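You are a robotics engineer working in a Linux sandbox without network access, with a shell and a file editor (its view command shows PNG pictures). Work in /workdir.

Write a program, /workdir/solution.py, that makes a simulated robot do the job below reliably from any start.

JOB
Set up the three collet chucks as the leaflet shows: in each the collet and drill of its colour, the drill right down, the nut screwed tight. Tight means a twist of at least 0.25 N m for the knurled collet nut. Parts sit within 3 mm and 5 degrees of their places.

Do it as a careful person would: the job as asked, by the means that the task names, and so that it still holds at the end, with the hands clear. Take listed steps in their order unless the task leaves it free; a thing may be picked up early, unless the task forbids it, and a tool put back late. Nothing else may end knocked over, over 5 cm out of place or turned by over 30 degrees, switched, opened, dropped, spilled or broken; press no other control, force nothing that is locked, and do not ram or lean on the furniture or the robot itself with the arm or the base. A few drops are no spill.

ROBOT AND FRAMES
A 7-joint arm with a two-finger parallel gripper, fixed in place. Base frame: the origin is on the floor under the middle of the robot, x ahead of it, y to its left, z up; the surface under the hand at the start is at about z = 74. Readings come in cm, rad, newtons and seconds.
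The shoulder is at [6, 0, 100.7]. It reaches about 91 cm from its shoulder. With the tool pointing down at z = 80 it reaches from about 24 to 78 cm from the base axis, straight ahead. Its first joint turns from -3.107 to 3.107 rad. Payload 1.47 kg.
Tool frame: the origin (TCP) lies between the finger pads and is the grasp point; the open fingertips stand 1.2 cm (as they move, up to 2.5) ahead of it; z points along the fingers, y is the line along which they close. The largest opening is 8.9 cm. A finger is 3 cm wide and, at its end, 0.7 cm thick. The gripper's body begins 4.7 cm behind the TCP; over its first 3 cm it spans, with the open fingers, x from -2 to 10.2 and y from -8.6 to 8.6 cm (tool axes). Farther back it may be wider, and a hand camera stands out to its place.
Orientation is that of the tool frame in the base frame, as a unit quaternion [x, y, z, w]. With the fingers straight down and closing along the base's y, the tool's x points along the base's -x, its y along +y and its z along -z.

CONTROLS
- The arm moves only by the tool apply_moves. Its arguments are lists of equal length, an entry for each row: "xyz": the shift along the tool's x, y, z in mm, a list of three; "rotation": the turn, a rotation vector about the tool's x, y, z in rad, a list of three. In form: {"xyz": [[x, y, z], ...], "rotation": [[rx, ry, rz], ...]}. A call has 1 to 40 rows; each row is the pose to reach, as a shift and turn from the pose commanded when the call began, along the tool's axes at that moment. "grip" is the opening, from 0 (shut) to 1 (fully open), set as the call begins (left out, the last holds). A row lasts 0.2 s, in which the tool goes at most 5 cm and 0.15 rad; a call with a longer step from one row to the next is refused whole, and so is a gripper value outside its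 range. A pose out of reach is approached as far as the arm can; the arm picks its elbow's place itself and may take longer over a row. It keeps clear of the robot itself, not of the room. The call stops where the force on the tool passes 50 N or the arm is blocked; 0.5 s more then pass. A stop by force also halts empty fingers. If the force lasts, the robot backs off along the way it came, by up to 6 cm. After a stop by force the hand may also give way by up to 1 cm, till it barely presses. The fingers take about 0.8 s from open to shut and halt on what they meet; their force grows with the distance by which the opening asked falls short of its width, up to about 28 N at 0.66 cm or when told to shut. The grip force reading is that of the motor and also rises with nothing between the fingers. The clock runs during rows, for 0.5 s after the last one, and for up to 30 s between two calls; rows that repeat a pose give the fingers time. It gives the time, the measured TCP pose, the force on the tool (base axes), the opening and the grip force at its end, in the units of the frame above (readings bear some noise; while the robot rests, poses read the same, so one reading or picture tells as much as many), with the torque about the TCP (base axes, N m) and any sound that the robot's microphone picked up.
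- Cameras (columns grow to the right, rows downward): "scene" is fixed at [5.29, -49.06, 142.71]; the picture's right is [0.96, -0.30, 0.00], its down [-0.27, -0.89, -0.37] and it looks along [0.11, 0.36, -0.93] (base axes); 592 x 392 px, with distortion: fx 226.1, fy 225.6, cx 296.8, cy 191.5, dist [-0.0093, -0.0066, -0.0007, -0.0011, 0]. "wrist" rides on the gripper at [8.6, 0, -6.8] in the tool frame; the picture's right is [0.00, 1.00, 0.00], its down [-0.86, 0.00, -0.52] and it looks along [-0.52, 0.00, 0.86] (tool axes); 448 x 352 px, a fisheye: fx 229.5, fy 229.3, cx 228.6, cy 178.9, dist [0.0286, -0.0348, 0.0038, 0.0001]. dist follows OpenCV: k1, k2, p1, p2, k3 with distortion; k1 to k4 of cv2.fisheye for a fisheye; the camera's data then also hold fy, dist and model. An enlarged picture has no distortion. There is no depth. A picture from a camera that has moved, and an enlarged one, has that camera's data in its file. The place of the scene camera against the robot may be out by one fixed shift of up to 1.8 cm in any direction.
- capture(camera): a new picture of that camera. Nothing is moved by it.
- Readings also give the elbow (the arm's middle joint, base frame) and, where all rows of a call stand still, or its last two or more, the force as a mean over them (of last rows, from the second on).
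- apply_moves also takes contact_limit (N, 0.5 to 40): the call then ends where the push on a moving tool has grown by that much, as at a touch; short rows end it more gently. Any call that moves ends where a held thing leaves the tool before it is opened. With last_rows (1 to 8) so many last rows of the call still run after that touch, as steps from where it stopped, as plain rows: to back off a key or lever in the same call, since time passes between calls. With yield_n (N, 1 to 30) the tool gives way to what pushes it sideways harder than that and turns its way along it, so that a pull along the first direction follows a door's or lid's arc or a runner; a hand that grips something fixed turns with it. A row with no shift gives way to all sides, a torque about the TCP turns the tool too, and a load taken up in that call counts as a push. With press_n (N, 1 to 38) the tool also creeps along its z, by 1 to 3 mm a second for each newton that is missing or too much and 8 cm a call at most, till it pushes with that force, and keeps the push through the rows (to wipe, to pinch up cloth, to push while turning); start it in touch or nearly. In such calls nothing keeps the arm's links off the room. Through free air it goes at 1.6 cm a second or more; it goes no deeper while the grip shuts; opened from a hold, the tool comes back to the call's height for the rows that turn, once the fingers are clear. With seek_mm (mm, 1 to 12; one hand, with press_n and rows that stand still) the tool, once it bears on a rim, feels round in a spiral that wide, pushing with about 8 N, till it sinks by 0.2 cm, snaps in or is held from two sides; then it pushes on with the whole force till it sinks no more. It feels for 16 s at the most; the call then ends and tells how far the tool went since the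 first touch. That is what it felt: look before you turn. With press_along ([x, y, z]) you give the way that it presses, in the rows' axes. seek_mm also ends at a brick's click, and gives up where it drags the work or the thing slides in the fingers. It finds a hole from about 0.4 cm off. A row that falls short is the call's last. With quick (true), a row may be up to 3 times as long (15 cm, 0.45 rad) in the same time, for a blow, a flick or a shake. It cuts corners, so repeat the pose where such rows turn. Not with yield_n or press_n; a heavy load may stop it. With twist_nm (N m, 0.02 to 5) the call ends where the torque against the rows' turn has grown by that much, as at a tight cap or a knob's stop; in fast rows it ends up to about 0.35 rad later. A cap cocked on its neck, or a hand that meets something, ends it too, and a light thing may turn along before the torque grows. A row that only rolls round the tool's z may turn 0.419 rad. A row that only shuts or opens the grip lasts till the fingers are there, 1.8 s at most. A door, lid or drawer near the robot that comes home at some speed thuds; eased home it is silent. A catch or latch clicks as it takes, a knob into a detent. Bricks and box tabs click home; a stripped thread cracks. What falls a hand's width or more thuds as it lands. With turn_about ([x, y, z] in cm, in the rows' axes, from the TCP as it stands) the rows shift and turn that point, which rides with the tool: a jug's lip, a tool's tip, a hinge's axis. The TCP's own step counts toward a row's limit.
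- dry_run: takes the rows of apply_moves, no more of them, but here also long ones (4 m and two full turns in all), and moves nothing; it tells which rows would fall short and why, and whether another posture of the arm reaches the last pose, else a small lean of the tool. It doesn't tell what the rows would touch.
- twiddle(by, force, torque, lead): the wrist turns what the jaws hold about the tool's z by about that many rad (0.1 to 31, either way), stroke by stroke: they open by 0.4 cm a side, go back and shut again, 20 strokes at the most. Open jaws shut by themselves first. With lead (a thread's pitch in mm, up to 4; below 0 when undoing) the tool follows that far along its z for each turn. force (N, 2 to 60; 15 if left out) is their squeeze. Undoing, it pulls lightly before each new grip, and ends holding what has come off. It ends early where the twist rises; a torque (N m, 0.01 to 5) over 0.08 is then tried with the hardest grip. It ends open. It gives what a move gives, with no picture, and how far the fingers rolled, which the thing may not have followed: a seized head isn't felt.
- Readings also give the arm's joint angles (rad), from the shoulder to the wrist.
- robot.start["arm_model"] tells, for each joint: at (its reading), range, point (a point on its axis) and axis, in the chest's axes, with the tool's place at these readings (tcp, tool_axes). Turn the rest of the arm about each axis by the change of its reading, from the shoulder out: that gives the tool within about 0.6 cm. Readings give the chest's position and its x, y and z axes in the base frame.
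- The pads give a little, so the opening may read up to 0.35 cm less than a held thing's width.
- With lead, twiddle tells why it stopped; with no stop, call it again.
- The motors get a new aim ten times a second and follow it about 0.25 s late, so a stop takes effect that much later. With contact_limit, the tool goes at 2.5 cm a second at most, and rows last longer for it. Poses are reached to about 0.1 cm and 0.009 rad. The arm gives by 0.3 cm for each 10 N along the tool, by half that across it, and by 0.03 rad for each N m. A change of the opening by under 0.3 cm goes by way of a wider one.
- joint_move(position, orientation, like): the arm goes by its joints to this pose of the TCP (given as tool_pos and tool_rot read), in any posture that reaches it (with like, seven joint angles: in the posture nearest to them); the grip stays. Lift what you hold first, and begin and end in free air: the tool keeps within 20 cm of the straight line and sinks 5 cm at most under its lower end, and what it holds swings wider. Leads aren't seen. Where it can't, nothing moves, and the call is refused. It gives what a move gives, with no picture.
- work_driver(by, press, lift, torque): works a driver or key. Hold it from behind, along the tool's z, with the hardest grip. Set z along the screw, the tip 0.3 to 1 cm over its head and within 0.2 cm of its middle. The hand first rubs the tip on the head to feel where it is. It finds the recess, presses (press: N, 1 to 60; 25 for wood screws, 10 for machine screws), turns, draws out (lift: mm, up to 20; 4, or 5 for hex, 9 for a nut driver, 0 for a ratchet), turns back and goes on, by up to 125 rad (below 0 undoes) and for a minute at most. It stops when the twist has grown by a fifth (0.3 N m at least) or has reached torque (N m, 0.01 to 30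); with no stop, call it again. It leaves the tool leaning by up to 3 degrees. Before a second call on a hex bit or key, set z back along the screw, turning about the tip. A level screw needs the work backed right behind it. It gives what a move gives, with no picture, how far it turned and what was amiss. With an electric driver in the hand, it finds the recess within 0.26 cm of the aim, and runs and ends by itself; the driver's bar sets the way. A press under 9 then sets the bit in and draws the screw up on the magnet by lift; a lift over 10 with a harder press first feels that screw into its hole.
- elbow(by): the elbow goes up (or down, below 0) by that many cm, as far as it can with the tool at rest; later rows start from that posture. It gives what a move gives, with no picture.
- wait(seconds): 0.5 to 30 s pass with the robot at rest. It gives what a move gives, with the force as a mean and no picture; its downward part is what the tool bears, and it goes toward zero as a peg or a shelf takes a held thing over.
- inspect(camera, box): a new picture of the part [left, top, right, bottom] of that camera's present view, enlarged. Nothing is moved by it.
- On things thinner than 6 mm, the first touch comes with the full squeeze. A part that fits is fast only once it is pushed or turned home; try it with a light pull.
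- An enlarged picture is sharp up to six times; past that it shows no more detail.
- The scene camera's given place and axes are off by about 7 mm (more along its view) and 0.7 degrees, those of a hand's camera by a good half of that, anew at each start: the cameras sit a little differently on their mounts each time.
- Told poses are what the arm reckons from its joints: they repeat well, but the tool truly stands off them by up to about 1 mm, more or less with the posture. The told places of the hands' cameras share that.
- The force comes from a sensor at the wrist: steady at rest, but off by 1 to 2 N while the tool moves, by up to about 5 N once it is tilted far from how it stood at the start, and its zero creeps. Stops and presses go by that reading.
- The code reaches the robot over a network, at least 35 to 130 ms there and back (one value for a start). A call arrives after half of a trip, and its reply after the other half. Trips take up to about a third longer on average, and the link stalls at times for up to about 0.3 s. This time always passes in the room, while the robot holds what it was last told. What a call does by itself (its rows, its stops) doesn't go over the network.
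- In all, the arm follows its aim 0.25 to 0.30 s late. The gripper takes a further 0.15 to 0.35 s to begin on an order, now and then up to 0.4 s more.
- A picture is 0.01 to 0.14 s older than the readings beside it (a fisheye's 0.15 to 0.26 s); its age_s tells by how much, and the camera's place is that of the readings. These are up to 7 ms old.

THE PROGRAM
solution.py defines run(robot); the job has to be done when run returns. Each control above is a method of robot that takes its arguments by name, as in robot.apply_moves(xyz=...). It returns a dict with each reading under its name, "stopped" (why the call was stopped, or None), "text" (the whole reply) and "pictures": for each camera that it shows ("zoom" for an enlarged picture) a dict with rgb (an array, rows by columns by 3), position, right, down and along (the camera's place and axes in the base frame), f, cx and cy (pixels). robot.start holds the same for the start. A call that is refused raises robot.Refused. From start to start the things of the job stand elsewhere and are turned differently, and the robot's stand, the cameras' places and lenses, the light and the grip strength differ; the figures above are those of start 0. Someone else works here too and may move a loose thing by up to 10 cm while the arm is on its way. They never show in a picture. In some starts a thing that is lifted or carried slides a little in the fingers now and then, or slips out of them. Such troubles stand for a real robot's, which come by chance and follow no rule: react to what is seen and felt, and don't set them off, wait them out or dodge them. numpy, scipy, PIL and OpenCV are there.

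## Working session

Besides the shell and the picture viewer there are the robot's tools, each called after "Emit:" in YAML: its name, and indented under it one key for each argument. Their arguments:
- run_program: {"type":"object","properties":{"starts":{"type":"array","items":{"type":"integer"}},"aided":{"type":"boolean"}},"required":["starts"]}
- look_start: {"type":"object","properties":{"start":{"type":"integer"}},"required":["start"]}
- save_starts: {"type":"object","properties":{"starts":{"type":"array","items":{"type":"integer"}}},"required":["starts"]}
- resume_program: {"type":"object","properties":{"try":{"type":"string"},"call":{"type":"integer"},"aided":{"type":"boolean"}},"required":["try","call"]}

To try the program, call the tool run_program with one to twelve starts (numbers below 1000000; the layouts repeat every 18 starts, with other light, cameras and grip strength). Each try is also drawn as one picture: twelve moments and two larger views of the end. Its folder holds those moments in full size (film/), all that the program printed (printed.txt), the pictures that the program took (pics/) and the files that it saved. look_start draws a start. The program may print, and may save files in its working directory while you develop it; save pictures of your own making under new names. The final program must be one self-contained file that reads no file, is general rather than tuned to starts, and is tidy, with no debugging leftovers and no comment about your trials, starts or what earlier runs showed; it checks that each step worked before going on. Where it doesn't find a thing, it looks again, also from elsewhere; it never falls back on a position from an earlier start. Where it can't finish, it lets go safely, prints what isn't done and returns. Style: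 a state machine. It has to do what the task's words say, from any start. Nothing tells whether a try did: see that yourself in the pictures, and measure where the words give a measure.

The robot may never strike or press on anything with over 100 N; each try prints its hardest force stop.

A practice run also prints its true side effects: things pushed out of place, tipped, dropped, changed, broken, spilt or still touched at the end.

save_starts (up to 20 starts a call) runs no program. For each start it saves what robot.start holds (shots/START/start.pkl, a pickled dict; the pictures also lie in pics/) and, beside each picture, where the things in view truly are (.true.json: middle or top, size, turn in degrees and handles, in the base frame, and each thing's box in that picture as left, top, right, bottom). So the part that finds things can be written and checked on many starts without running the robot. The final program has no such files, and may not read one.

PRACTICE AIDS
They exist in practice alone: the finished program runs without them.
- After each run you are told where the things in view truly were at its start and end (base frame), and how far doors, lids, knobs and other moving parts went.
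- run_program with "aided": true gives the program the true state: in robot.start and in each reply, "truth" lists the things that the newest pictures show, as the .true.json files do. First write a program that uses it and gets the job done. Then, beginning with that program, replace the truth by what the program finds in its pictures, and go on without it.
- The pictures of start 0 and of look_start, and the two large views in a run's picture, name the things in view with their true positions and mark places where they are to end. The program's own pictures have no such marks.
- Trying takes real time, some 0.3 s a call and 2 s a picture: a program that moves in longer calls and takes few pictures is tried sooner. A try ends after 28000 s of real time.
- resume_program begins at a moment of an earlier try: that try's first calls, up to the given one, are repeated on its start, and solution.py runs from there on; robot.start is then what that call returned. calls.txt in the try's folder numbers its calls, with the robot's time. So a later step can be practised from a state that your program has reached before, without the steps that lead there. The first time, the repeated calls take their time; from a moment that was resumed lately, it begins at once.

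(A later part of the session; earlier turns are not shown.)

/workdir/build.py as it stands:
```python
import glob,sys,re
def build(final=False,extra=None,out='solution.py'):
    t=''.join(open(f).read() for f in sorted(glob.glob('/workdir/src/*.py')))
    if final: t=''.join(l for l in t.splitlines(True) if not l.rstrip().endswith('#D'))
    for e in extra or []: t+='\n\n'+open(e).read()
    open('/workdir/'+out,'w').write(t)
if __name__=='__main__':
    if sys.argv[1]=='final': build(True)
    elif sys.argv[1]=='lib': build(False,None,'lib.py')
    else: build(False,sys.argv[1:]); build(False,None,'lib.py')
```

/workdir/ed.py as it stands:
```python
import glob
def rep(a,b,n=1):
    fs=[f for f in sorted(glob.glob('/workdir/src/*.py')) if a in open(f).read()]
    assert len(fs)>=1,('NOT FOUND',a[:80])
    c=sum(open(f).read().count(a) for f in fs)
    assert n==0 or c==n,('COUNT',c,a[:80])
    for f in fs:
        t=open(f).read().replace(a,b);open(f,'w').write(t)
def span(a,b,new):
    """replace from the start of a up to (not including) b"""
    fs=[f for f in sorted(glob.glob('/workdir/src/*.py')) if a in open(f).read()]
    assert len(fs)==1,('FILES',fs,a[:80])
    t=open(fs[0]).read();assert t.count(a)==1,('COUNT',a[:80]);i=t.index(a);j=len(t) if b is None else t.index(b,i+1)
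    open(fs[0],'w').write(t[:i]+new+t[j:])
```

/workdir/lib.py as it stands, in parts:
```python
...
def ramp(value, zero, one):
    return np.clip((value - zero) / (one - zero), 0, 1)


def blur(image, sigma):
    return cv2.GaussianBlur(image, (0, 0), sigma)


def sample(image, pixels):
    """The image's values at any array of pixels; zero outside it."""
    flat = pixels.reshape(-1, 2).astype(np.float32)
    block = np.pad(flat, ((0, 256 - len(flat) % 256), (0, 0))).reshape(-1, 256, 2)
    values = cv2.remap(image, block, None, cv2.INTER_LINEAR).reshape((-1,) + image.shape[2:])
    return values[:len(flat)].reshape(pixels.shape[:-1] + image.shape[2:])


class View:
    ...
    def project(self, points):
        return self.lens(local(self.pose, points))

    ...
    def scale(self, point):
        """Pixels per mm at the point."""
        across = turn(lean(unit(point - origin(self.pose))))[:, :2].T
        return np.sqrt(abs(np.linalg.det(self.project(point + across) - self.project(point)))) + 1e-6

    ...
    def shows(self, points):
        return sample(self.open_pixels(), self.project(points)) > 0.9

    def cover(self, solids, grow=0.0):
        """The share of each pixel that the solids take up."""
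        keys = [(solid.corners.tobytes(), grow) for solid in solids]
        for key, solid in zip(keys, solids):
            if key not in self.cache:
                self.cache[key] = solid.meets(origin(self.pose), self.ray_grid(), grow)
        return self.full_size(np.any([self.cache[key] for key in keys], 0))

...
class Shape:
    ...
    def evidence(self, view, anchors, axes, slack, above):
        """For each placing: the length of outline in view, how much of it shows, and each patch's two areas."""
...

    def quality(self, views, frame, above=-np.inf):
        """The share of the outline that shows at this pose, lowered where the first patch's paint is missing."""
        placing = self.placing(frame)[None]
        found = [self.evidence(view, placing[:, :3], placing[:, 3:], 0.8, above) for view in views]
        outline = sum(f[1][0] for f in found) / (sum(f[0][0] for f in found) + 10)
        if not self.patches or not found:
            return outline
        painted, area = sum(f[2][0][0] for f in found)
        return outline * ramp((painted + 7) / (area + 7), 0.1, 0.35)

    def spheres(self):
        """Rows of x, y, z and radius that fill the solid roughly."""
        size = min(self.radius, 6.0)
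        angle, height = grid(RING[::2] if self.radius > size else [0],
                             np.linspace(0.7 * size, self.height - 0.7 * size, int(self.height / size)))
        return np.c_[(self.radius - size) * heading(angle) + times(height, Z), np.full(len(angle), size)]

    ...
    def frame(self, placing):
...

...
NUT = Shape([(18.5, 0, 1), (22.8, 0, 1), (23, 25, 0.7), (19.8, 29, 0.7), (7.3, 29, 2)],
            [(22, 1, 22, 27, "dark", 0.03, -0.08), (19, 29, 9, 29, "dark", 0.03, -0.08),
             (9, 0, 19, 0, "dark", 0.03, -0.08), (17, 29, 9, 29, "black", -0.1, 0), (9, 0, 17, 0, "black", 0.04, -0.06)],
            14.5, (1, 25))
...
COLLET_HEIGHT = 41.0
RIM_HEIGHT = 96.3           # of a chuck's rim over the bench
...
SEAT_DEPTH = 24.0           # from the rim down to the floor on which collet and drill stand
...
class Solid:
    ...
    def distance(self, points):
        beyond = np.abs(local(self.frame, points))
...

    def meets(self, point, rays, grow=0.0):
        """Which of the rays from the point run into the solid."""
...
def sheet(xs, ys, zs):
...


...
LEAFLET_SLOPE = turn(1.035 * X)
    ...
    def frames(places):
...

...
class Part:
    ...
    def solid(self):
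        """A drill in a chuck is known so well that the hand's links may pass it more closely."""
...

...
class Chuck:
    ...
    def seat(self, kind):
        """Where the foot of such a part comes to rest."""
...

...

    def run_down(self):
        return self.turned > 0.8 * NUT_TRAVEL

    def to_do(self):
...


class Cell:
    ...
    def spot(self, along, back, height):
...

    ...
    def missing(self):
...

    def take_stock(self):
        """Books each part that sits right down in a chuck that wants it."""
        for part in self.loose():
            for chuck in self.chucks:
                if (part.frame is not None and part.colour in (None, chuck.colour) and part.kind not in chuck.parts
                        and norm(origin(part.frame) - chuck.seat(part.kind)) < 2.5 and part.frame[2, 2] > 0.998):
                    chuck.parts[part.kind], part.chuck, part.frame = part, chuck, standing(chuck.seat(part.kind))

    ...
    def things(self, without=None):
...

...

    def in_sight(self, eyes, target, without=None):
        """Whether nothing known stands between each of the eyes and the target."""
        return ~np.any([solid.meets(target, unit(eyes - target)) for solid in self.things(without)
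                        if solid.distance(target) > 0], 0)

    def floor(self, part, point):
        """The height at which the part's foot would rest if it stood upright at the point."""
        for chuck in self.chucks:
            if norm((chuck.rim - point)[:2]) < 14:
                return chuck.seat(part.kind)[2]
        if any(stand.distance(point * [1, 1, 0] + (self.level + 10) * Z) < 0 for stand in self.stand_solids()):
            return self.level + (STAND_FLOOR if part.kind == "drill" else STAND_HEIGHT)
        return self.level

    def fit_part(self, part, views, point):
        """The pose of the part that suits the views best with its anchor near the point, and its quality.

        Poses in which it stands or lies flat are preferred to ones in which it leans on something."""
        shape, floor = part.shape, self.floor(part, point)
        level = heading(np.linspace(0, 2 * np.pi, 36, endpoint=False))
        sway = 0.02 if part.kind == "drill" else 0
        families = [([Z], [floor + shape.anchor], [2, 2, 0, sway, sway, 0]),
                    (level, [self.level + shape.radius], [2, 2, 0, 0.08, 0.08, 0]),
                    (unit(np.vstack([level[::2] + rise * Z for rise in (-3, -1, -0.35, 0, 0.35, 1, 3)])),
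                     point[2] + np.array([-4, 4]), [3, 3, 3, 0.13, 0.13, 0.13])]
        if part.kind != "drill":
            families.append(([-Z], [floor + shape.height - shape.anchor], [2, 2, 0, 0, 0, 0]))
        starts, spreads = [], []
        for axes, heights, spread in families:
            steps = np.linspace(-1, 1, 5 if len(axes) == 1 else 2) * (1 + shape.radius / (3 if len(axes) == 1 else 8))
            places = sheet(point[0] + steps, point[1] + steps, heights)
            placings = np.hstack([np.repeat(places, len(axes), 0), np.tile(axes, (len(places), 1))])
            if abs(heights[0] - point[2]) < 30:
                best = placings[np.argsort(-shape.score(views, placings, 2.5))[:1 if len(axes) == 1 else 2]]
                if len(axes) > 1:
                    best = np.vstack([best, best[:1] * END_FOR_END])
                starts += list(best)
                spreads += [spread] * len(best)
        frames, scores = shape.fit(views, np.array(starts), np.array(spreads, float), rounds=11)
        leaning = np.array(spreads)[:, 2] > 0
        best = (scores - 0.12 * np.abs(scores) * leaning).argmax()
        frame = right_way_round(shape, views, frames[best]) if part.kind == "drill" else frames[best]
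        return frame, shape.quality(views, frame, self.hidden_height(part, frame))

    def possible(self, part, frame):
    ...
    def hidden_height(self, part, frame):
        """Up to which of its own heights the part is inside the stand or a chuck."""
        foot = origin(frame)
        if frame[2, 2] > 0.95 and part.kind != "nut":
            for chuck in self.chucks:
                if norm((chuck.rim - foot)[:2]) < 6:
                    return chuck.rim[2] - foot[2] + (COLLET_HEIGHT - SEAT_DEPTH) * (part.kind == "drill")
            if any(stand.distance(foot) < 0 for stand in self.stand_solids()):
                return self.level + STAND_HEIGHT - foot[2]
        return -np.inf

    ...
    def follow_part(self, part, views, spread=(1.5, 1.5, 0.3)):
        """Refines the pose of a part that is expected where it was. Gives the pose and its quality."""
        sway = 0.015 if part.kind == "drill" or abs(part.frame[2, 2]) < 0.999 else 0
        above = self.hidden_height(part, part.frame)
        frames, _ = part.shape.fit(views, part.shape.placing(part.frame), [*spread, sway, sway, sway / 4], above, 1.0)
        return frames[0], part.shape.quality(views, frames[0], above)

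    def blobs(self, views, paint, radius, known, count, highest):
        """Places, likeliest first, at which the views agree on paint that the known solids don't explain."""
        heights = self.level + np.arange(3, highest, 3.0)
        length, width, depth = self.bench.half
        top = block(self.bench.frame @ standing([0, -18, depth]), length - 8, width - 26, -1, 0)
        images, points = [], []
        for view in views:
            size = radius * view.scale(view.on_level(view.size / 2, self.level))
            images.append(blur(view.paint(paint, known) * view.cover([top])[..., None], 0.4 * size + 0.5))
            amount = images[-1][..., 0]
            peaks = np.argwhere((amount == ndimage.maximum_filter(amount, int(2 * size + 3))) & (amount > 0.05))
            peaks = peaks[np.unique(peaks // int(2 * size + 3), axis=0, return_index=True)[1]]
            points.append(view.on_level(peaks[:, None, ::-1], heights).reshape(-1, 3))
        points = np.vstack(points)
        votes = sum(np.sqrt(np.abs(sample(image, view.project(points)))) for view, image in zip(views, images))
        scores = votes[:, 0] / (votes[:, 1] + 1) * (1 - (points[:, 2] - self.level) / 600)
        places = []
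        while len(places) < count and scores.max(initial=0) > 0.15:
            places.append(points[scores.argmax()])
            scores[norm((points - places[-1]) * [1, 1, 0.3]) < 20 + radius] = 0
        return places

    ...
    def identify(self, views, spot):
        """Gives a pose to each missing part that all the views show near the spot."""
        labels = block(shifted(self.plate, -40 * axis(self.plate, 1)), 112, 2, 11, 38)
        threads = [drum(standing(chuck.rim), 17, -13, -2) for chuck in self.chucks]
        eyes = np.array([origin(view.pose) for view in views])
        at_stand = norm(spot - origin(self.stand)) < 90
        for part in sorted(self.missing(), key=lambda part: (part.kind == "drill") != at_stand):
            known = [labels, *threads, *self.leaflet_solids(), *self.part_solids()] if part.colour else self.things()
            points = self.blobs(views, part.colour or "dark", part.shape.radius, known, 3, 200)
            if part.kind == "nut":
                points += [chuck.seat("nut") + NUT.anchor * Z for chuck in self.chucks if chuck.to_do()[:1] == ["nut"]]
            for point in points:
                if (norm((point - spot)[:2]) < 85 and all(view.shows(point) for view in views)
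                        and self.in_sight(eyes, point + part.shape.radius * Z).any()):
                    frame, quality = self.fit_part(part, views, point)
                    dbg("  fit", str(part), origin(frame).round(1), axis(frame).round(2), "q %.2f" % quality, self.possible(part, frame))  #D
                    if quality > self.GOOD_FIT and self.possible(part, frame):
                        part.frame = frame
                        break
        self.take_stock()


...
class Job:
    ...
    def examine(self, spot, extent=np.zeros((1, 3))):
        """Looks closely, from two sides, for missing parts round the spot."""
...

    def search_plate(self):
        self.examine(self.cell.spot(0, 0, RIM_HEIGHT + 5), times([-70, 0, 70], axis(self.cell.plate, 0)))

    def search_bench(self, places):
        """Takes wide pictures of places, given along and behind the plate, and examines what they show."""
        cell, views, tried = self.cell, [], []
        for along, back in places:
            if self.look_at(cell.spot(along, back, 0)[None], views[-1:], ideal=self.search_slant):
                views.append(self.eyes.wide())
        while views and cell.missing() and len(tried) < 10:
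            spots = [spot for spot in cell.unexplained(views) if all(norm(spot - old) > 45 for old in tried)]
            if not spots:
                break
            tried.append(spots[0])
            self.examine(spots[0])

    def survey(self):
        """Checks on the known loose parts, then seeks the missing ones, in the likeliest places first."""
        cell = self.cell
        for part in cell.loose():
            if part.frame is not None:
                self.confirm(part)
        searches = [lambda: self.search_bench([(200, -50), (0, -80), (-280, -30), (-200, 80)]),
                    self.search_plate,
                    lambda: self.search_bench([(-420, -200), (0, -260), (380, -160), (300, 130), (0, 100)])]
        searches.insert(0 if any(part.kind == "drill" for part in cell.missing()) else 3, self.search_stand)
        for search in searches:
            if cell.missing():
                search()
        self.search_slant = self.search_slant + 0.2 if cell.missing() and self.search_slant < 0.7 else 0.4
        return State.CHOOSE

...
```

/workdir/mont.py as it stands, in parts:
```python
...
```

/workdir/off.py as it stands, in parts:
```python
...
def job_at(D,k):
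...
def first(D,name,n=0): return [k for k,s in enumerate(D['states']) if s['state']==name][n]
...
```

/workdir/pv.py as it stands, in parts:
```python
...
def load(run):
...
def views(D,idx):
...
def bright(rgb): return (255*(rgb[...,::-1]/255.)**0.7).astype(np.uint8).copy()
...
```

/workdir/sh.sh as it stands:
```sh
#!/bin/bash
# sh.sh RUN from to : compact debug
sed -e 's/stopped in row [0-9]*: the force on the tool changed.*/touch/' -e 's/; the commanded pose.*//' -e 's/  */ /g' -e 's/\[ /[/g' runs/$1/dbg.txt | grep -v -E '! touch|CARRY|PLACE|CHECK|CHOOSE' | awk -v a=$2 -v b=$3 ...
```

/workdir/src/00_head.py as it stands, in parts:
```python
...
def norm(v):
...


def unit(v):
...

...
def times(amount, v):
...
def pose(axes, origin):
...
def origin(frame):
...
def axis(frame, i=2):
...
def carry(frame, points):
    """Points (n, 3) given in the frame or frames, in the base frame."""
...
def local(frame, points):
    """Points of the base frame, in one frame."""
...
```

View /workdir/pics/m.png

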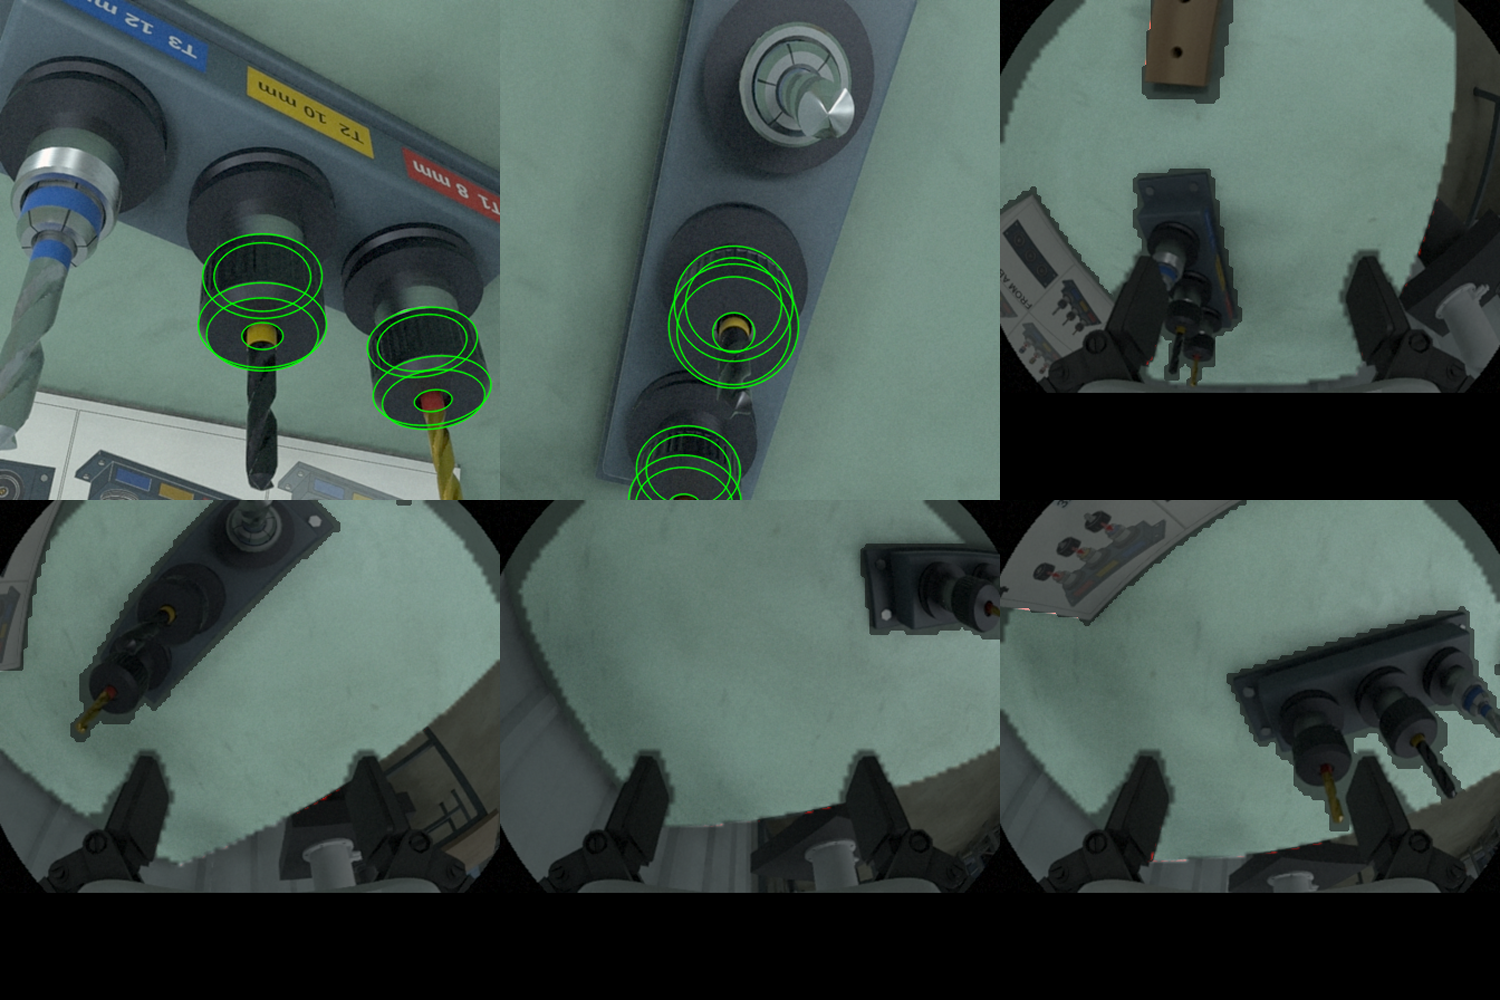

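```bash
cd /workdir && cat > /tmp/e.py <<'E'
import sys; sys.path.insert(0,'/workdir')
from ed import *
span('    def quality(self, views, frame, above=-np.inf):','    def spheres(self):','''    def shares(self, views, frame, above=-np.inf):
        """How much of the outline, and how much of the first patch's paint, shows at this pose."""
        placing = self.placing(frame)[None]
        found = [self.evidence(view, placing[:, :3], placing[:, 3:], 0.8, above) for view in views]
        painted, area = sum(f[2][0][0] for f in found) if self.patches else (0, 0)
        return sum(f[1][0] for f in found) / (sum(f[0][0] for f in found) + 10), (painted + 7) / (area + 7)

    def quality(self, views, frame, above=-np.inf):
        outline, paint = self.shares(views, frame, above)
        return outline * ramp(paint, 0.1, 0.35)

''')
rep('''        return frame, shape.quality(views, frame, self.hidden_height(part, frame))
''','''        return frame, self.quality(part, views, frame)

    def quality(self, part, views, frame):
        """How well the views show the part at that pose. A nut on a chuck also shows by hiding the collet's band."""
        quality, chuck = part.shape.quality(views, frame, self.hidden_height(part, frame)), self.chuck_at(origin(frame))
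        if part.kind == "nut" and chuck and "collet" in chuck.parts and frame[2, 3] < chuck.rim[2] + 4:
            collet = chuck.parts["collet"]
            quality += 0.2 - 0.5 * ramp(collet.shape.shares(views, collet.frame)[1], 0.1, 0.4)
        return quality
''')
rep('''        return frames[0], part.shape.quality(views, frames[0], above)''','''        return frames[0], self.quality(part, views, frames[0])''')
rep('''        for chuck in self.chucks:
            if norm((chuck.rim - point)[:2]) < 14:
                return chuck.seat(part.kind)[2]
''','''        if self.chuck_at(point):
            return self.chuck_at(point).seat(part.kind)[2]
''')
rep('''    def floor(self, part, point):''','''    def chuck_at(self, point):
        return next((chuck for chuck in self.chucks if norm((chuck.rim - point)[:2]) < 12), None)

    def floor(self, part, point):''')
span('''        foot = origin(frame)
        if frame[2, 2] > 0.95''','''            if any(stand.distance(foot)''','''        foot, chuck = origin(frame), self.chuck_at(origin(frame))
        if frame[2, 2] > 0.95 and part.kind != "nut":
            if chuck:
                return chuck.rim[2] - foot[2] + (COLLET_HEIGHT - SEAT_DEPTH) * (part.kind == "drill")
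''')
rep('''            images.append(blur(view.paint(paint, known) * view.cover([top])[..., None], 0.4 * size + 0.5))
''','''            bare = ndimage.minimum_filter((view.cover([top]) > 0.9) & (view.cover(known, 2.0) < 0.2), 7)
            images.append(blur(view.paint(paint) * bare[..., None], 0.4 * size + 0.5))
''')
rep('''            points = self.blobs(views, part.colour or "dark", part.shape.radius, known, 3, 200)
            if part.kind == "nut":
                points += [chuck.seat("nut") + NUT.anchor * Z for chuck in self.chucks if chuck.to_do()[:1] == ["nut"]]
            for point in points:
''','''            seats = [chuck.seat(part.kind) + part.shape.anchor * Z for chuck in self.chucks
                     if chuck.wants(part) and chuck is self.chuck_at(spot)]
            for point in seats + self.blobs(views, part.colour or "dark", part.shape.radius, known, 3, 200):
''')
rep('''    def run_down(self):''','''    def wants(self, part):
        return self.to_do()[:1] == [part.kind] and part.colour in (None, self.colour)

    def run_down(self):''')
rep('''                if (part.frame is not None and part.colour in (None, chuck.colour) and part.kind not in chuck.parts
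                        and norm(origin(part.frame) - chuck.seat(part.kind)) < 2.5 and part.frame[2, 2] > 0.998):''','''                if (part.frame is not None and chuck.wants(part) and part.frame[2, 2] > 0.998
                        and norm(origin(part.frame) - chuck.seat(part.kind)) < 2.5):''')
rep('''        self.examine(self.cell.spot(0, 0, RIM_HEIGHT + 5), times([-70, 0, 70], axis(self.cell.plate, 0)))
''','''        for chuck in sorted(self.cell.chucks, key=lambda chuck: chuck is not self.chuck):
            if self.cell.missing():
                self.examine(chuck.rim + 10 * Z)
''')
rep('''    def in_sight(self, eyes, target, without=None):
        """Whether nothing known stands between each of the eyes and the target."""
        return ~np.any([solid.meets(target, unit(eyes - target)) for solid in self.things(without)
                        if solid.distance(target) > 0], 0)''','''    def in_sight(self, eyes, target, without=None):
        """Whether nothing known, other than what is right at the target, stands between each of the eyes and it."""
        return ~np.any([solid.meets(target, unit(eyes - target)) for solid in self.things(without)
                        if solid.distance(target) > 1], 0)''')
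E
python3 /tmp/e.py && python3 build.py dev.py && python3 t16.py | tail -22
```

```text
0.18532252311706543 [['tightening'], ['tightening'], ['nut', 'tightening']]
  fit nut [ 297.4 -566.1  830.1] [-0.02  0.01  1.  ] q 0.93 True
  fit nut [ 297.4 -566.1  830.1] [-0.02  0.01  1.  ] q 0.93 False
  fit nut [ 297.4 -566.1  830.1] [-0.02  0.01  1.  ] q 0.93 False
[['nut', 'tightening'], ['nut', 'tightening'], ['nut', 'tightening']] [array([ 351.89, -511.06,  837.29]), array([ 297.17, -565.94,  837.29]), array([ 242.45, -620.82,  837.29])]
  fit blue collet [ 242.5 -620.7  813.3] [-0.  0.  1.] q 0.71 True
  fit nut [ 297.4 -566.1  830.1] [-0.02  0.01  1.  ] q 0.93 False
  fit nut [ 297.4 -566.1  830.1] [-0.02  0.01  1.  ] q 0.93 False
[['nut', 'tightening'], ['nut', 'tightening'], ['drill', 'nut', 'tightening']]
[] [] []
```

```bash
cd /workdir && cat > /tmp/e.py <<'E'
import sys; sys.path.insert(0,'/workdir')
from ed import *
span('    def search_plate(self):','    def search_bench','''    def search_spots(self, spots):
        for spot in spots:
            if self.cell.missing():
                self.examine(spot)

''')
span('        searches = [lambda','        for search in searches','''        chucks = sorted(cell.chucks, key=lambda chuck: chuck is not self.chuck)
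        searches = [lambda: self.search_bench([(200, -50), (0, -80), (-280, -30), (-200, 80)]),
                    lambda: self.search_spots([chuck.rim + 10 * Z for chuck in chucks]),
                    lambda: self.search_bench([(-420, -200), (0, -260), (380, -160), (300, 130), (0, 100)]),
                    lambda: self.search_spots(carry(cell.plate, sheet([-125, 0, 125], [-55, 55], [15])))]
        searches.insert(0 if any(part.kind == "drill" for part in cell.missing()) else 3, self.search_stand)
''')
E
python3 /tmp/e.py && python3 build.py dev.py && python3 pv.py 019_start4 3 420 209 212 213 227 234 235
```

```text
(no output)
```

View /workdir/pics/m.png

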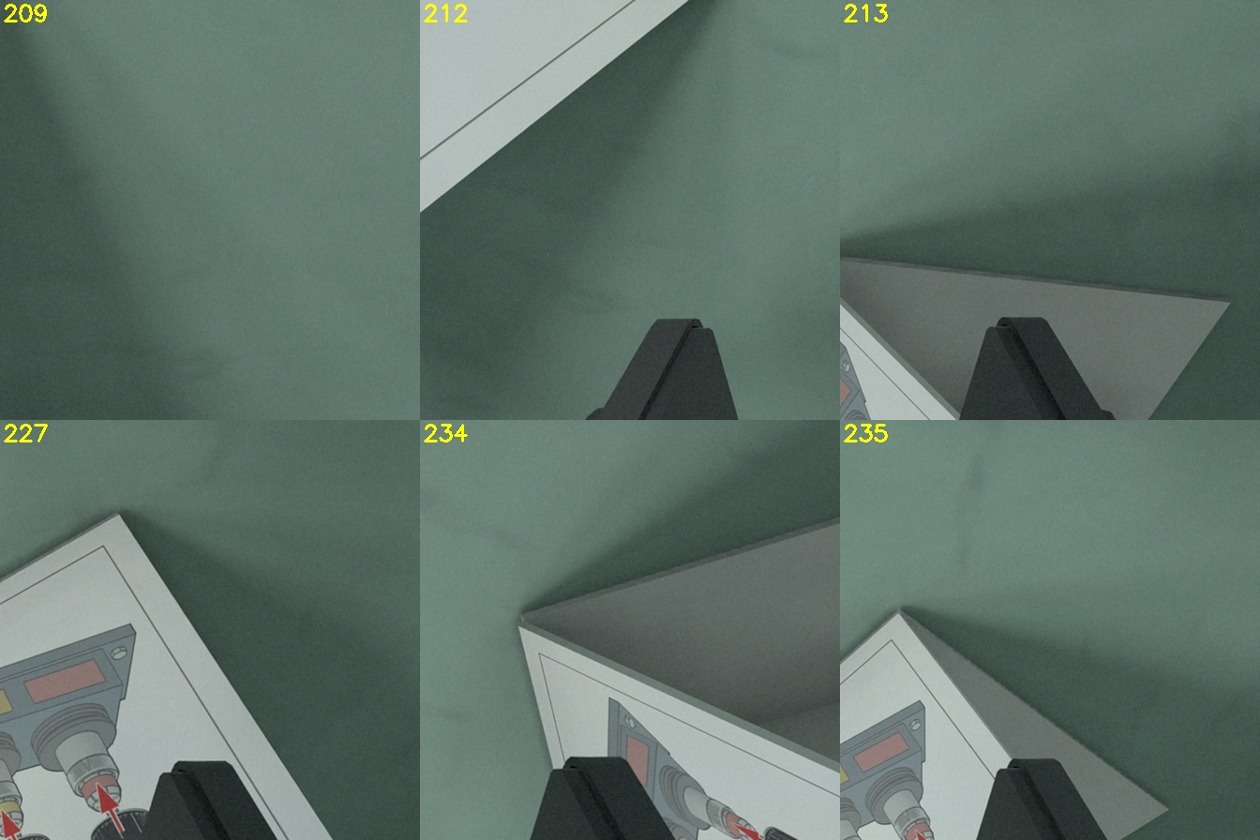

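```bash
cd /workdir && ls runs | head -30; ls runs/001*/pics | head -20; python3 - <<'E'
from off import *
D=load('019_start8');j=job_at(D,first(D,'CHOOSE'));c=j.cell
best=[]
u,v=np.meshgrid(np.arange(-211,211,0.45),np.arange(304,0,-0.45))
P=carry(c.leaflet,np.stack([u,v,0*u],-1)@LEAFLET_SLOPE.T)
acc=np.zeros(u.shape+(3,));sc=np.zeros(u.shape)
for i in range(1,len(D['log'])):
    V=views(D,[i])[0]
    if i==1: continue
    q=P[::20,::20];ok=V.shows(q)&(local(V.pose,q)[...,2]>50)
    if ok.mean()<0.03: continue
    s=V.scale(q[ok].mean(0))*abs(unit(origin(V.pose)-q[ok].mean(0))@(c.leaflet[:3,:3]@LEAFLET_SLOPE@Z))
    m=V.shows(P)&(local(V.pose,P)[...,2]>50)&(s>sc)&(V.opening>50)
    acc[m]=sample(V.rgb,V.project(P))[m];sc[m]=s
cv2.imwrite('pics/m.png',bright(acc))
E
```

```text
002_start1
003_start16
004_start16
006_start16
007_start34
008_start34
009_start34
010_start1
010_start13
010_start14
010_start16
010_start3
010_start4
010_start7
010_start8
011_start16
011_start4
011_start8
012_start34
013_start34
014_start0
014_start14
014_start2
014_start5
014_start7
014_start9
015_start14
015_start2
015_start5
015_start7ls: cannot access 'runs/001*/pics': No such file or directory
```

View /workdir/pics/m.png

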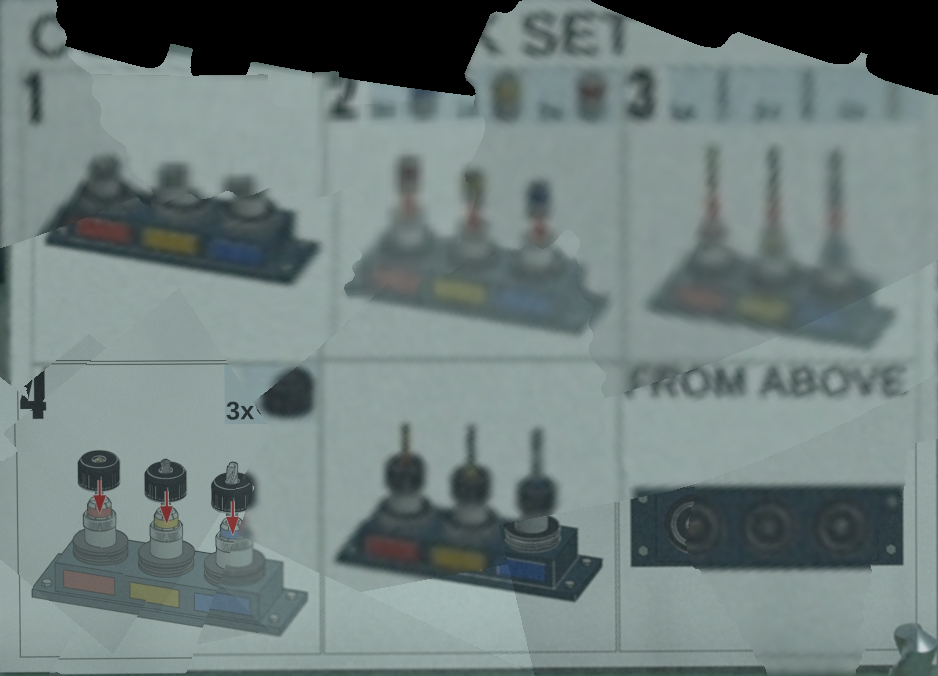

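Emit:
run_program:
  starts: [0,4,9,16,3,5]

```text
start 0: the program ran to its end; ended at 1074 s after 524 calls; force stops 0; side effects: none; picture: runs/024_start0/film.png
truly, at the start (base frame, cm): red-banded collet middle [36.6, -42.4, 76.0], turned 51.0 degrees; red-banded drill middle [7.9, -71.7, 79.3], turned -116.0 degrees; yellow-banded collet middle [50.7, -38.7, 76.0], turned 19.0 degrees; yellow-banded drill middle [12.8, -61.9, 79.9], turned -116.0 degrees; blue-banded collet middle [34.4, -47.5, 76.0], turned -54.0 degrees; blue-banded drill middle [10.3, -66.8, 80.4], turned -116.0 degrees; knurled collet nut middle [46.9, -61.2, 75.4], turned 89.0 degrees; knurled collet nut middle [51.3, -48.7, 75.4], turned 22.0 degrees; knurled collet nut middle [64.5, -35.3, 75.4], turned -102.0 degrees
truly, at the end (base frame, cm): red-banded collet middle [38.7, -54.6, 83.2], turned 38.0 degrees; red-banded drill middle [38.7, -54.6, 85.9], turned -96.0 degrees; yellow-banded drill middle [33.2, -60.2, 86.5], turned -173.0 degrees; blue-banded collet middle [27.8, -65.6, 83.2], turned -69.0 degrees; blue-banded drill middle [27.8, -65.6, 87.0], turned -96.0 degrees; knurled collet nut middle [38.7, -54.6, 84.3], turned 67.0 degrees; knurled collet nut middle [33.2, -60.1, 84.3], turned -8.0 degrees; knurled collet nut middle [27.7, -65.6, 84.3], turned -166.0 degrees; drill stand middle [10.2, -66.7, 75.6], turned -116.0 degrees
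All three chucks are set up and tight.

start 4: the program ran to its end; ended at 1314 s after 843 calls; force stops 0; side effects: collet red on the floor; picture: runs/024_start4/film.png
truly, at the start (base frame, cm): red-banded collet middle [29.8, -38.8, 76.0], turned -71.0 degrees; red-banded drill middle [-2.4, -79.2, 79.3], turned -149.0 degrees; yellow-banded collet middle [48.2, -28.1, 76.0], turned -139.0 degrees; yellow-banded drill middle [7.0, -73.6, 79.9], turned -149.0 degrees; blue-banded collet middle [35.8, -34.7, 76.0], turned 125.0 degrees; blue-banded drill middle [2.3, -76.4, 80.4], turned -149.0 degrees; knurled collet nut middle [45.4, -35.7, 75.4], turned -87.0 degrees; knurled collet nut middle [53.7, -42.4, 75.4], turned -99.0 degrees; knurled collet nut middle [59.1, -26.7, 75.4], turned -155.0 degrees
truly, at the end (base frame, cm): red-banded drill middle [-2.4, -79.2, 79.3], turned -149.0 degrees; yellow-banded drill middle [29.7, -56.6, 86.5], turned -132.0 degrees; blue-banded collet middle [24.2, -62.1, 83.2], turned 100.0 degrees; blue-banded drill middle [24.2, -62.0, 87.0], turned -119.0 degrees; knurled collet nut middle [29.7, -56.6, 84.3], turned -128.0 degrees; knurled collet nut middle [24.2, -62.1, 84.3], turned -148.0 degrees; knurled collet nut middle [59.1, -26.7, 75.4], turned -155.0 degrees
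Not done at the red chuck: collet, drill, nut, tightening. The part can't be found.

start 9: the program ran to its end; ended at 1111 s after 542 calls; force stops 5, the hardest at 50 N; side effects: none; picture: runs/024_start9/film.png
truly, at the start (base frame, cm): red-banded collet middle [48.1, 13.9, 76.0], turned -173.0 degrees; red-banded drill middle [53.1, -56.5, 79.3], turned -79.0 degrees; yellow-banded collet middle [60.7, 25.4, 76.0], turned -79.0 degrees; yellow-banded drill middle [51.0, -45.6, 79.9], turned -79.0 degrees; blue-banded collet middle [52.7, 1.4, 76.0], turned 18.0 degrees; blue-banded drill middle [52.0, -51.1, 80.4], turned -79.0 degrees; knurled collet nut middle [66.8, 3.2, 75.4], turned 34.0 degrees; knurled collet nut middle [77.8, 10.1, 75.4], turned 143.0 degrees; knurled collet nut middle [83.4, 20.0, 75.4], turned 174.0 degrees; leaflet middle [79.1, -28.2, 87.3], turned -102.0 degrees
truly, at the end (base frame, cm): red-banded collet middle [61.0, -11.2, 83.2], turned 152.0 degrees; red-banded drill middle [61.0, -11.2, 85.9], turned -50.0 degrees; yellow-banded collet middle [61.0, -19.0, 83.2], turned -101.0 degrees; yellow-banded drill middle [61.0, -19.0, 86.5], turned -2.0 degrees; blue-banded collet middle [61.0, -26.8, 83.2], turned 1.0 degrees; blue-banded drill middle [61.0, -26.8, 87.0], turned -54.0 degrees; knurled collet nut middle [61.0, -11.2, 84.3], turned 0.0 degrees; knurled collet nut middle [61.0, -19.0, 84.3], turned 113.0 degrees; knurled collet nut middle [61.0, -26.8, 84.8], turned 145.0 degrees; leaflet middle [79.1, -28.2, 87.3], turned -102.0 degrees; drill stand middle [52.0, -51.0, 75.6], turned -79.0 degrees
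Not done at the blue chuck: nut, tightening. Every attempt failed.

start 16: the program ran to its end; ended at 988 s after 532 calls; force stops 0; side effects: none; picture: runs/024_start16/film.png
truly, at the start (base frame, cm): red-banded collet middle [43.7, 1.5, 76.0], turned -138.0 degrees; red-banded drill middle [56.3, -49.8, 79.3], turned -93.0 degrees; yellow-banded collet middle [39.2, 8.6, 76.0], turned -4.0 degrees; yellow-banded drill middle [56.9, -38.8, 79.9], turned -93.0 degrees; blue-banded collet middle [53.0, 0.7, 76.0], turned -164.0 degrees; blue-banded drill middle [56.6, -44.3, 80.4], turned -93.0 degrees; knurled collet nut middle [61.3, 5.4, 75.4], turned -72.0 degrees; knurled collet nut middle [74.8, 12.7, 75.4], turned 15.0 degrees; knurled collet nut middle [67.8, 23.3, 75.4], turned 117.0 degrees
truly, at the end (base frame, cm): red-banded drill middle [61.0, -11.2, 85.9], turned -71.0 degrees; yellow-banded drill middle [61.0, -19.1, 86.5], turned -150.0 degrees; blue-banded collet middle [61.0, -26.8, 83.2], turned 147.0 degrees; blue-banded drill middle [61.0, -26.8, 87.0], turned -66.0 degrees; knurled collet nut middle [61.0, -11.2, 84.3], turned -117.0 degrees; knurled collet nut middle [61.0, -19.0, 84.3], turned -34.0 degrees; knurled collet nut middle [61.0, -26.8, 84.3], turned 59.0 degrees; drill stand middle [56.6, -44.2, 75.6], turned -93.0 degrees
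All three chucks are set up and tight.

start 3: the program ran to its end; ended at 823 s after 383 calls; force stops 0; side effects: none; picture: runs/024_start3/film.png
truly, at the start (base frame, cm): red-banded collet middle [64.1, 3.6, 76.0], turned 69.0 degrees; red-banded drill middle [47.9, -54.8, 79.3], turned -104.0 degrees; yellow-banded collet middle [48.7, 9.4, 76.0], turned 47.0 degrees; yellow-banded drill middle [50.6, -44.1, 79.9], turned -104.0 degrees; blue-banded collet middle [52.9, -4.0, 76.0], turned -112.0 degrees; blue-banded drill middle [49.2, -49.4, 80.4], turned -104.0 degrees; knurled collet nut middle [68.9, -2.2, 75.4], turned -100.0 degrees; knurled collet nut middle [76.9, 6.6, 75.4], turned 80.0 degrees; knurled collet nut middle [77.0, 18.1, 75.4], turned -126.0 degrees
truly, at the end (base frame, cm): red-banded drill middle [61.0, -11.3, 85.9], turned -73.0 degrees; yellow-banded drill middle [61.0, -19.1, 86.5], turned 33.0 degrees; blue-banded collet middle [61.0, -26.8, 83.2], turned -132.0 degrees; blue-banded drill middle [61.0, -26.8, 87.0], turned -83.0 degrees; knurled collet nut middle [61.0, -11.2, 84.3], turned -122.0 degrees; knurled collet nut middle [61.0, -19.0, 84.3], turned 45.0 degrees; knurled collet nut middle [61.0, -26.8, 84.3], turned 173.0 degrees; drill stand middle [49.2, -49.4, 75.6], turned -104.0 degrees
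All three chucks are set up and tight.

start 5: the program ran to its end; ended at 1088 s after 579 calls; force stops 0; side effects: none; picture: runs/024_start5/film.png
truly, at the start (base frame, cm): red-banded collet middle [42.4, -39.0, 76.0], turned 139.0 degrees; red-banded drill middle [1.8, -73.1, 79.3], turned -109.0 degrees; yellow-banded collet middle [67.3, -27.1, 76.0], turned -105.0 degrees; yellow-banded drill middle [5.3, -62.7, 79.9], turned -109.0 degrees; blue-banded collet middle [43.7, -30.6, 76.0], turned 52.0 degrees; blue-banded drill middle [3.6, -67.9, 80.4], turned -109.0 degrees; knurled collet nut middle [45.8, -45.1, 75.4], turned -54.0 degrees; knurled collet nut middle [55.0, -37.1, 75.4], turned -121.0 degrees; knurled collet nut middle [70.9, -40.9, 75.4], turned -79.0 degrees
truly, at the end (base frame, cm): red-banded collet middle [35.2, -51.0, 83.2], turned 128.0 degrees; red-banded drill middle [35.2, -51.0, 85.9], turned -79.0 degrees; yellow-banded drill middle [29.7, -56.6, 86.5], turned -115.0 degrees; blue-banded collet middle [24.2, -62.1, 83.2], turned 17.0 degrees; blue-banded drill middle [24.2, -62.1, 87.0], turned -96.0 degrees; knurled collet nut middle [35.2, -51.1, 84.3], turned -77.0 degrees; knurled collet nut middle [29.7, -56.6, 84.3], turned -151.0 degrees; knurled collet nut middle [24.2, -62.1, 84.3], turned -163.0 degrees; drill stand middle [3.5, -67.8, 75.6], turned -109.0 degrees
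All three chucks are set up and tight.
```

```bash
cd /workdir; for s in 0 4 9 16 3 5; do echo == $s; grep -E "LOST|NO PLAN|redirect|real|sought" runs/024_start$s/dbg.txt | sed -e 's/  */ /g' | cut -c1-120 | head -14; done; ./sh.sh 024_start4 100 260 130
```

```text
== 0
 149.9 p34 sought [ 0.1 0.3 -1.1] [0.2 0.1 0.4] 26.0
1073.8 p56 real 869 cpu 40
== 4
 238.1 p61 LOST 0.0 [-78. -2. 160.]
1314.1 p237 real 903 cpu 69
== 9
 699.9 p61 LOST 45.2 [ 74. -19. 119.]
 785.9 p71 LOST 45.2 [ 75. -20. 119.]
 853.7 p80 LOST 45.2 [ 76. -19. 115.]
 875.6 p84 NO PLAN
 967.1 p93 LOST 45.2 [ 77. -20. 129.]
1036.7 p102 LOST 46.0 [ 79. -20. 116.]
1110.4 p111 real 948 cpu 193
== 16
 226.7 p57 LOST 0.0 [ 77. -3. 162.]
 378.7 p82 LOST 0.0 [171. -60. 159.]
 764.8 p98 LOST 0.0 [-418. -89. 86.]
 988.0 p107 real 781 cpu 65
== 3
 143.8 p33 sought [-0.4 0.3 -0.3] [-0.1 0.4 0.1] 25.2
 823.0 p58 real 651 cpu 31
== 5
 147.8 p37 LOST 0.0 [-475. -56. 107.]
 214.8 p51 LOST 0.0 [-478. -3. 90.]
 452.1 p83 LOST 0.0 [-78. -22. 211.]
1087.8 p110 real 862 cpu 76
 106.3 p27 fit nut [537.2 -423.9 740.9] [-0. 0. 1.] q 0.88 True
 106.3 p27 examine [452. -352. 744.]
 110.2 p29 examine [478. -281. 759.]
 115.9 p31 fit yellow collet [482.6 -281.2 740.9] [0. -0. 1.] q 0.84 True
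 115.9 p31 examine [352. -511. 847.]
 122.6 p33 examine [297. -566. 847.]
 125.9 p35 examine [242. -621. 847.]
 132.0 p37 fit blue collet [261.8 -621.4 814.2] [-0.67 0.04 0.74] q 0.00 True
 156.5 p42 examine [457. -367. 744.]
 163.3 p44 examine [392. -392. 774.]
 169.5 p46 examine [380. -328. 762.]
 176.6 p48 examine [347. -439. 756.]
 183.1 p50 examine [424. -516. 756.]
 189.3 p52 examine [258. -527. 756.]
 194.6 p54 examine [336. -605. 756.]
 204.2 p56 examine [170. -615. 756.]
 211.1 p58 examine [248. -693. 756.]
 225.3 p60 plan False 14 0 4.4 grip [0. 0. 52.] pick [0. -0.02 -1.28] place [0. 0. -1.39] 4
 225.3 p60 GRASP red collet
 230.2 p61 pregrasp [0.7 0.8 0.3] q 0.91
 234.8 p61 gripped 26.0 [0.1 -0.7 0.4] [-0.1 -0.1 -0.2]
 238.1 p61 ! stopped in row 12: the held thing left the tool
 238.1 p61 LOST 0.0 [-78. -2. 160.]
 240.7 p61 ! None ['heard: thud, thud']
 240.7 p61 SURVEY 
 243.3 p62 confirm yellow collet [-0.1 -0.3 0.1] q 0.90
 248.8 p63 confirm red drill [0.4 -0.1 0. ] q 0.81
 252.1 p64 confirm yellow drill [0.4 0.6 -0. ] q 0.79
 255.4 p65 confirm blue drill [0.3 0.3 -0.2] q 0.80
 259.1 p66 confirm nut [1.3 -2.3 -0.1] q 0.01
```

```bash
cd /workdir && ./sh.sh 024_start9 640 800 170 | grep -v turned; ./sh.sh 024_start9 500 650 110 | grep turned | awk 'NR%8<2'
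```

```text
 651.8 p57 plan False 14 0 3.7 grip [-6. 0. 31.] pick [0.38 -0.69 0.27] place [0. -0.79 0.42] 5
 651.8 p57 GRASP nut
 657.9 p58 pregrasp [-1.1 1.4 0. ] q 0.88
 663.3 p58 gripped 45.2 [0.8 -0.4 0.4] [0.1 0.3 0.5]
 673.1 p59 inhand [-0.3 0.6 -0.2] [-0.006 -0.003 -0.006] q 0.90
 679.6 p59 down [-0. 2.2 -0.8] [-0.8 1.9 -2.4] 45.2
 687.8 p60 confirm nut [-3.7 0.4 -0.1] q 1.02
 687.8 p60 plan False 14 0 2.9 grip [-16. 0. 22.] pick [-0.04 -0.52 0.35] place [0. -0.52 0.42] 2
 687.8 p60 GRASP nut
 693.4 p61 pregrasp [1.6 1.3 -0.4] q 0.49
 698.8 p61 gripped 45.2 [0.4 -0.6 -0.4] [-0.1 0.5 -0.2]
 699.9 p61 ! stopped in row 3: the force on the tool passed its limit at 50 N (the readings are from after the stop)
 699.9 p61 LOST 45.2 [74. -19. 119.]
 703.3 p61 SURVEY 
 711.6 p63 examine [576. -350. 742.]
 716.5 p64 fit nut [617.6 -390. 733.1] [-1. -0.04 0.01] q 0.51 False
 716.5 p64 fit nut [617.4 -347.9 762.4] [-1. -0.02 -0. ] q 0.52 True
 716.5 p64 plan False 14 2 5.5 grip [18. 0. 17.] pick [0.22 -0.79 0.45] place [-0.65 -0.44 -0.09] 2
 716.5 p64 GRASP nut
 749.3 p65 pregrasp [0.7 -0.1 -0. ] q 0.05
 754.6 p66 confirm nut [-0.1 -0.2 0.1] q 0.00
 754.6 p66 SURVEY 
 766.5 p69 examine [611. -268. 846.]
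 771.6 p70 fit nut [606.3 -266.1 833. ] [0. 0. 1.] q 0.95 True
 771.6 p70 plan False 14 0 3.2 grip [-16. 0. 22.] pick [-0.01 -0.52 0.41] place [0. -0.52 0.42] 2
 771.6 p70 GRASP nut
 779.1 p71 pregrasp [2.2 -0.7 -0.3] q 0.46
 784.8 p71 gripped 45.6 [0.7 -0.8 -0.5] [-0.1 0.3 0.1]
 785.9 p71 ! stopped in row 3: the force on the tool passed its limit at 50 N (the readings are from after the stop)
 785.9 p71 LOST 45.2 [75. -20. 119.]
 789.4 p71 SURVEY 
 797.5 p73 examine [690. -266. 757.]
 503.6 p57 turned 3.2 [-4.6 0.7 4. ] 0.02 [] 45.2 [-1.1 -0.3 0.8]
 552.7 p57 turned back [-0.2 -0.2 2.8] [0.1 -0.7 2.5]
 558.3 p57 turned 9.4 [-2.7 1. 5.7] 0.05 [] 46.0 [-0.4 0.2 2.1]
 599.1 p57 turned back [-0.1 -0.2 8.3] [1.1 -0.1 2.8]
 613.4 p57 turned 15.6 [-3.2 -0.3 8.9] 0.00 [] 45.2 [-1.4 -1.3 2.9]
```

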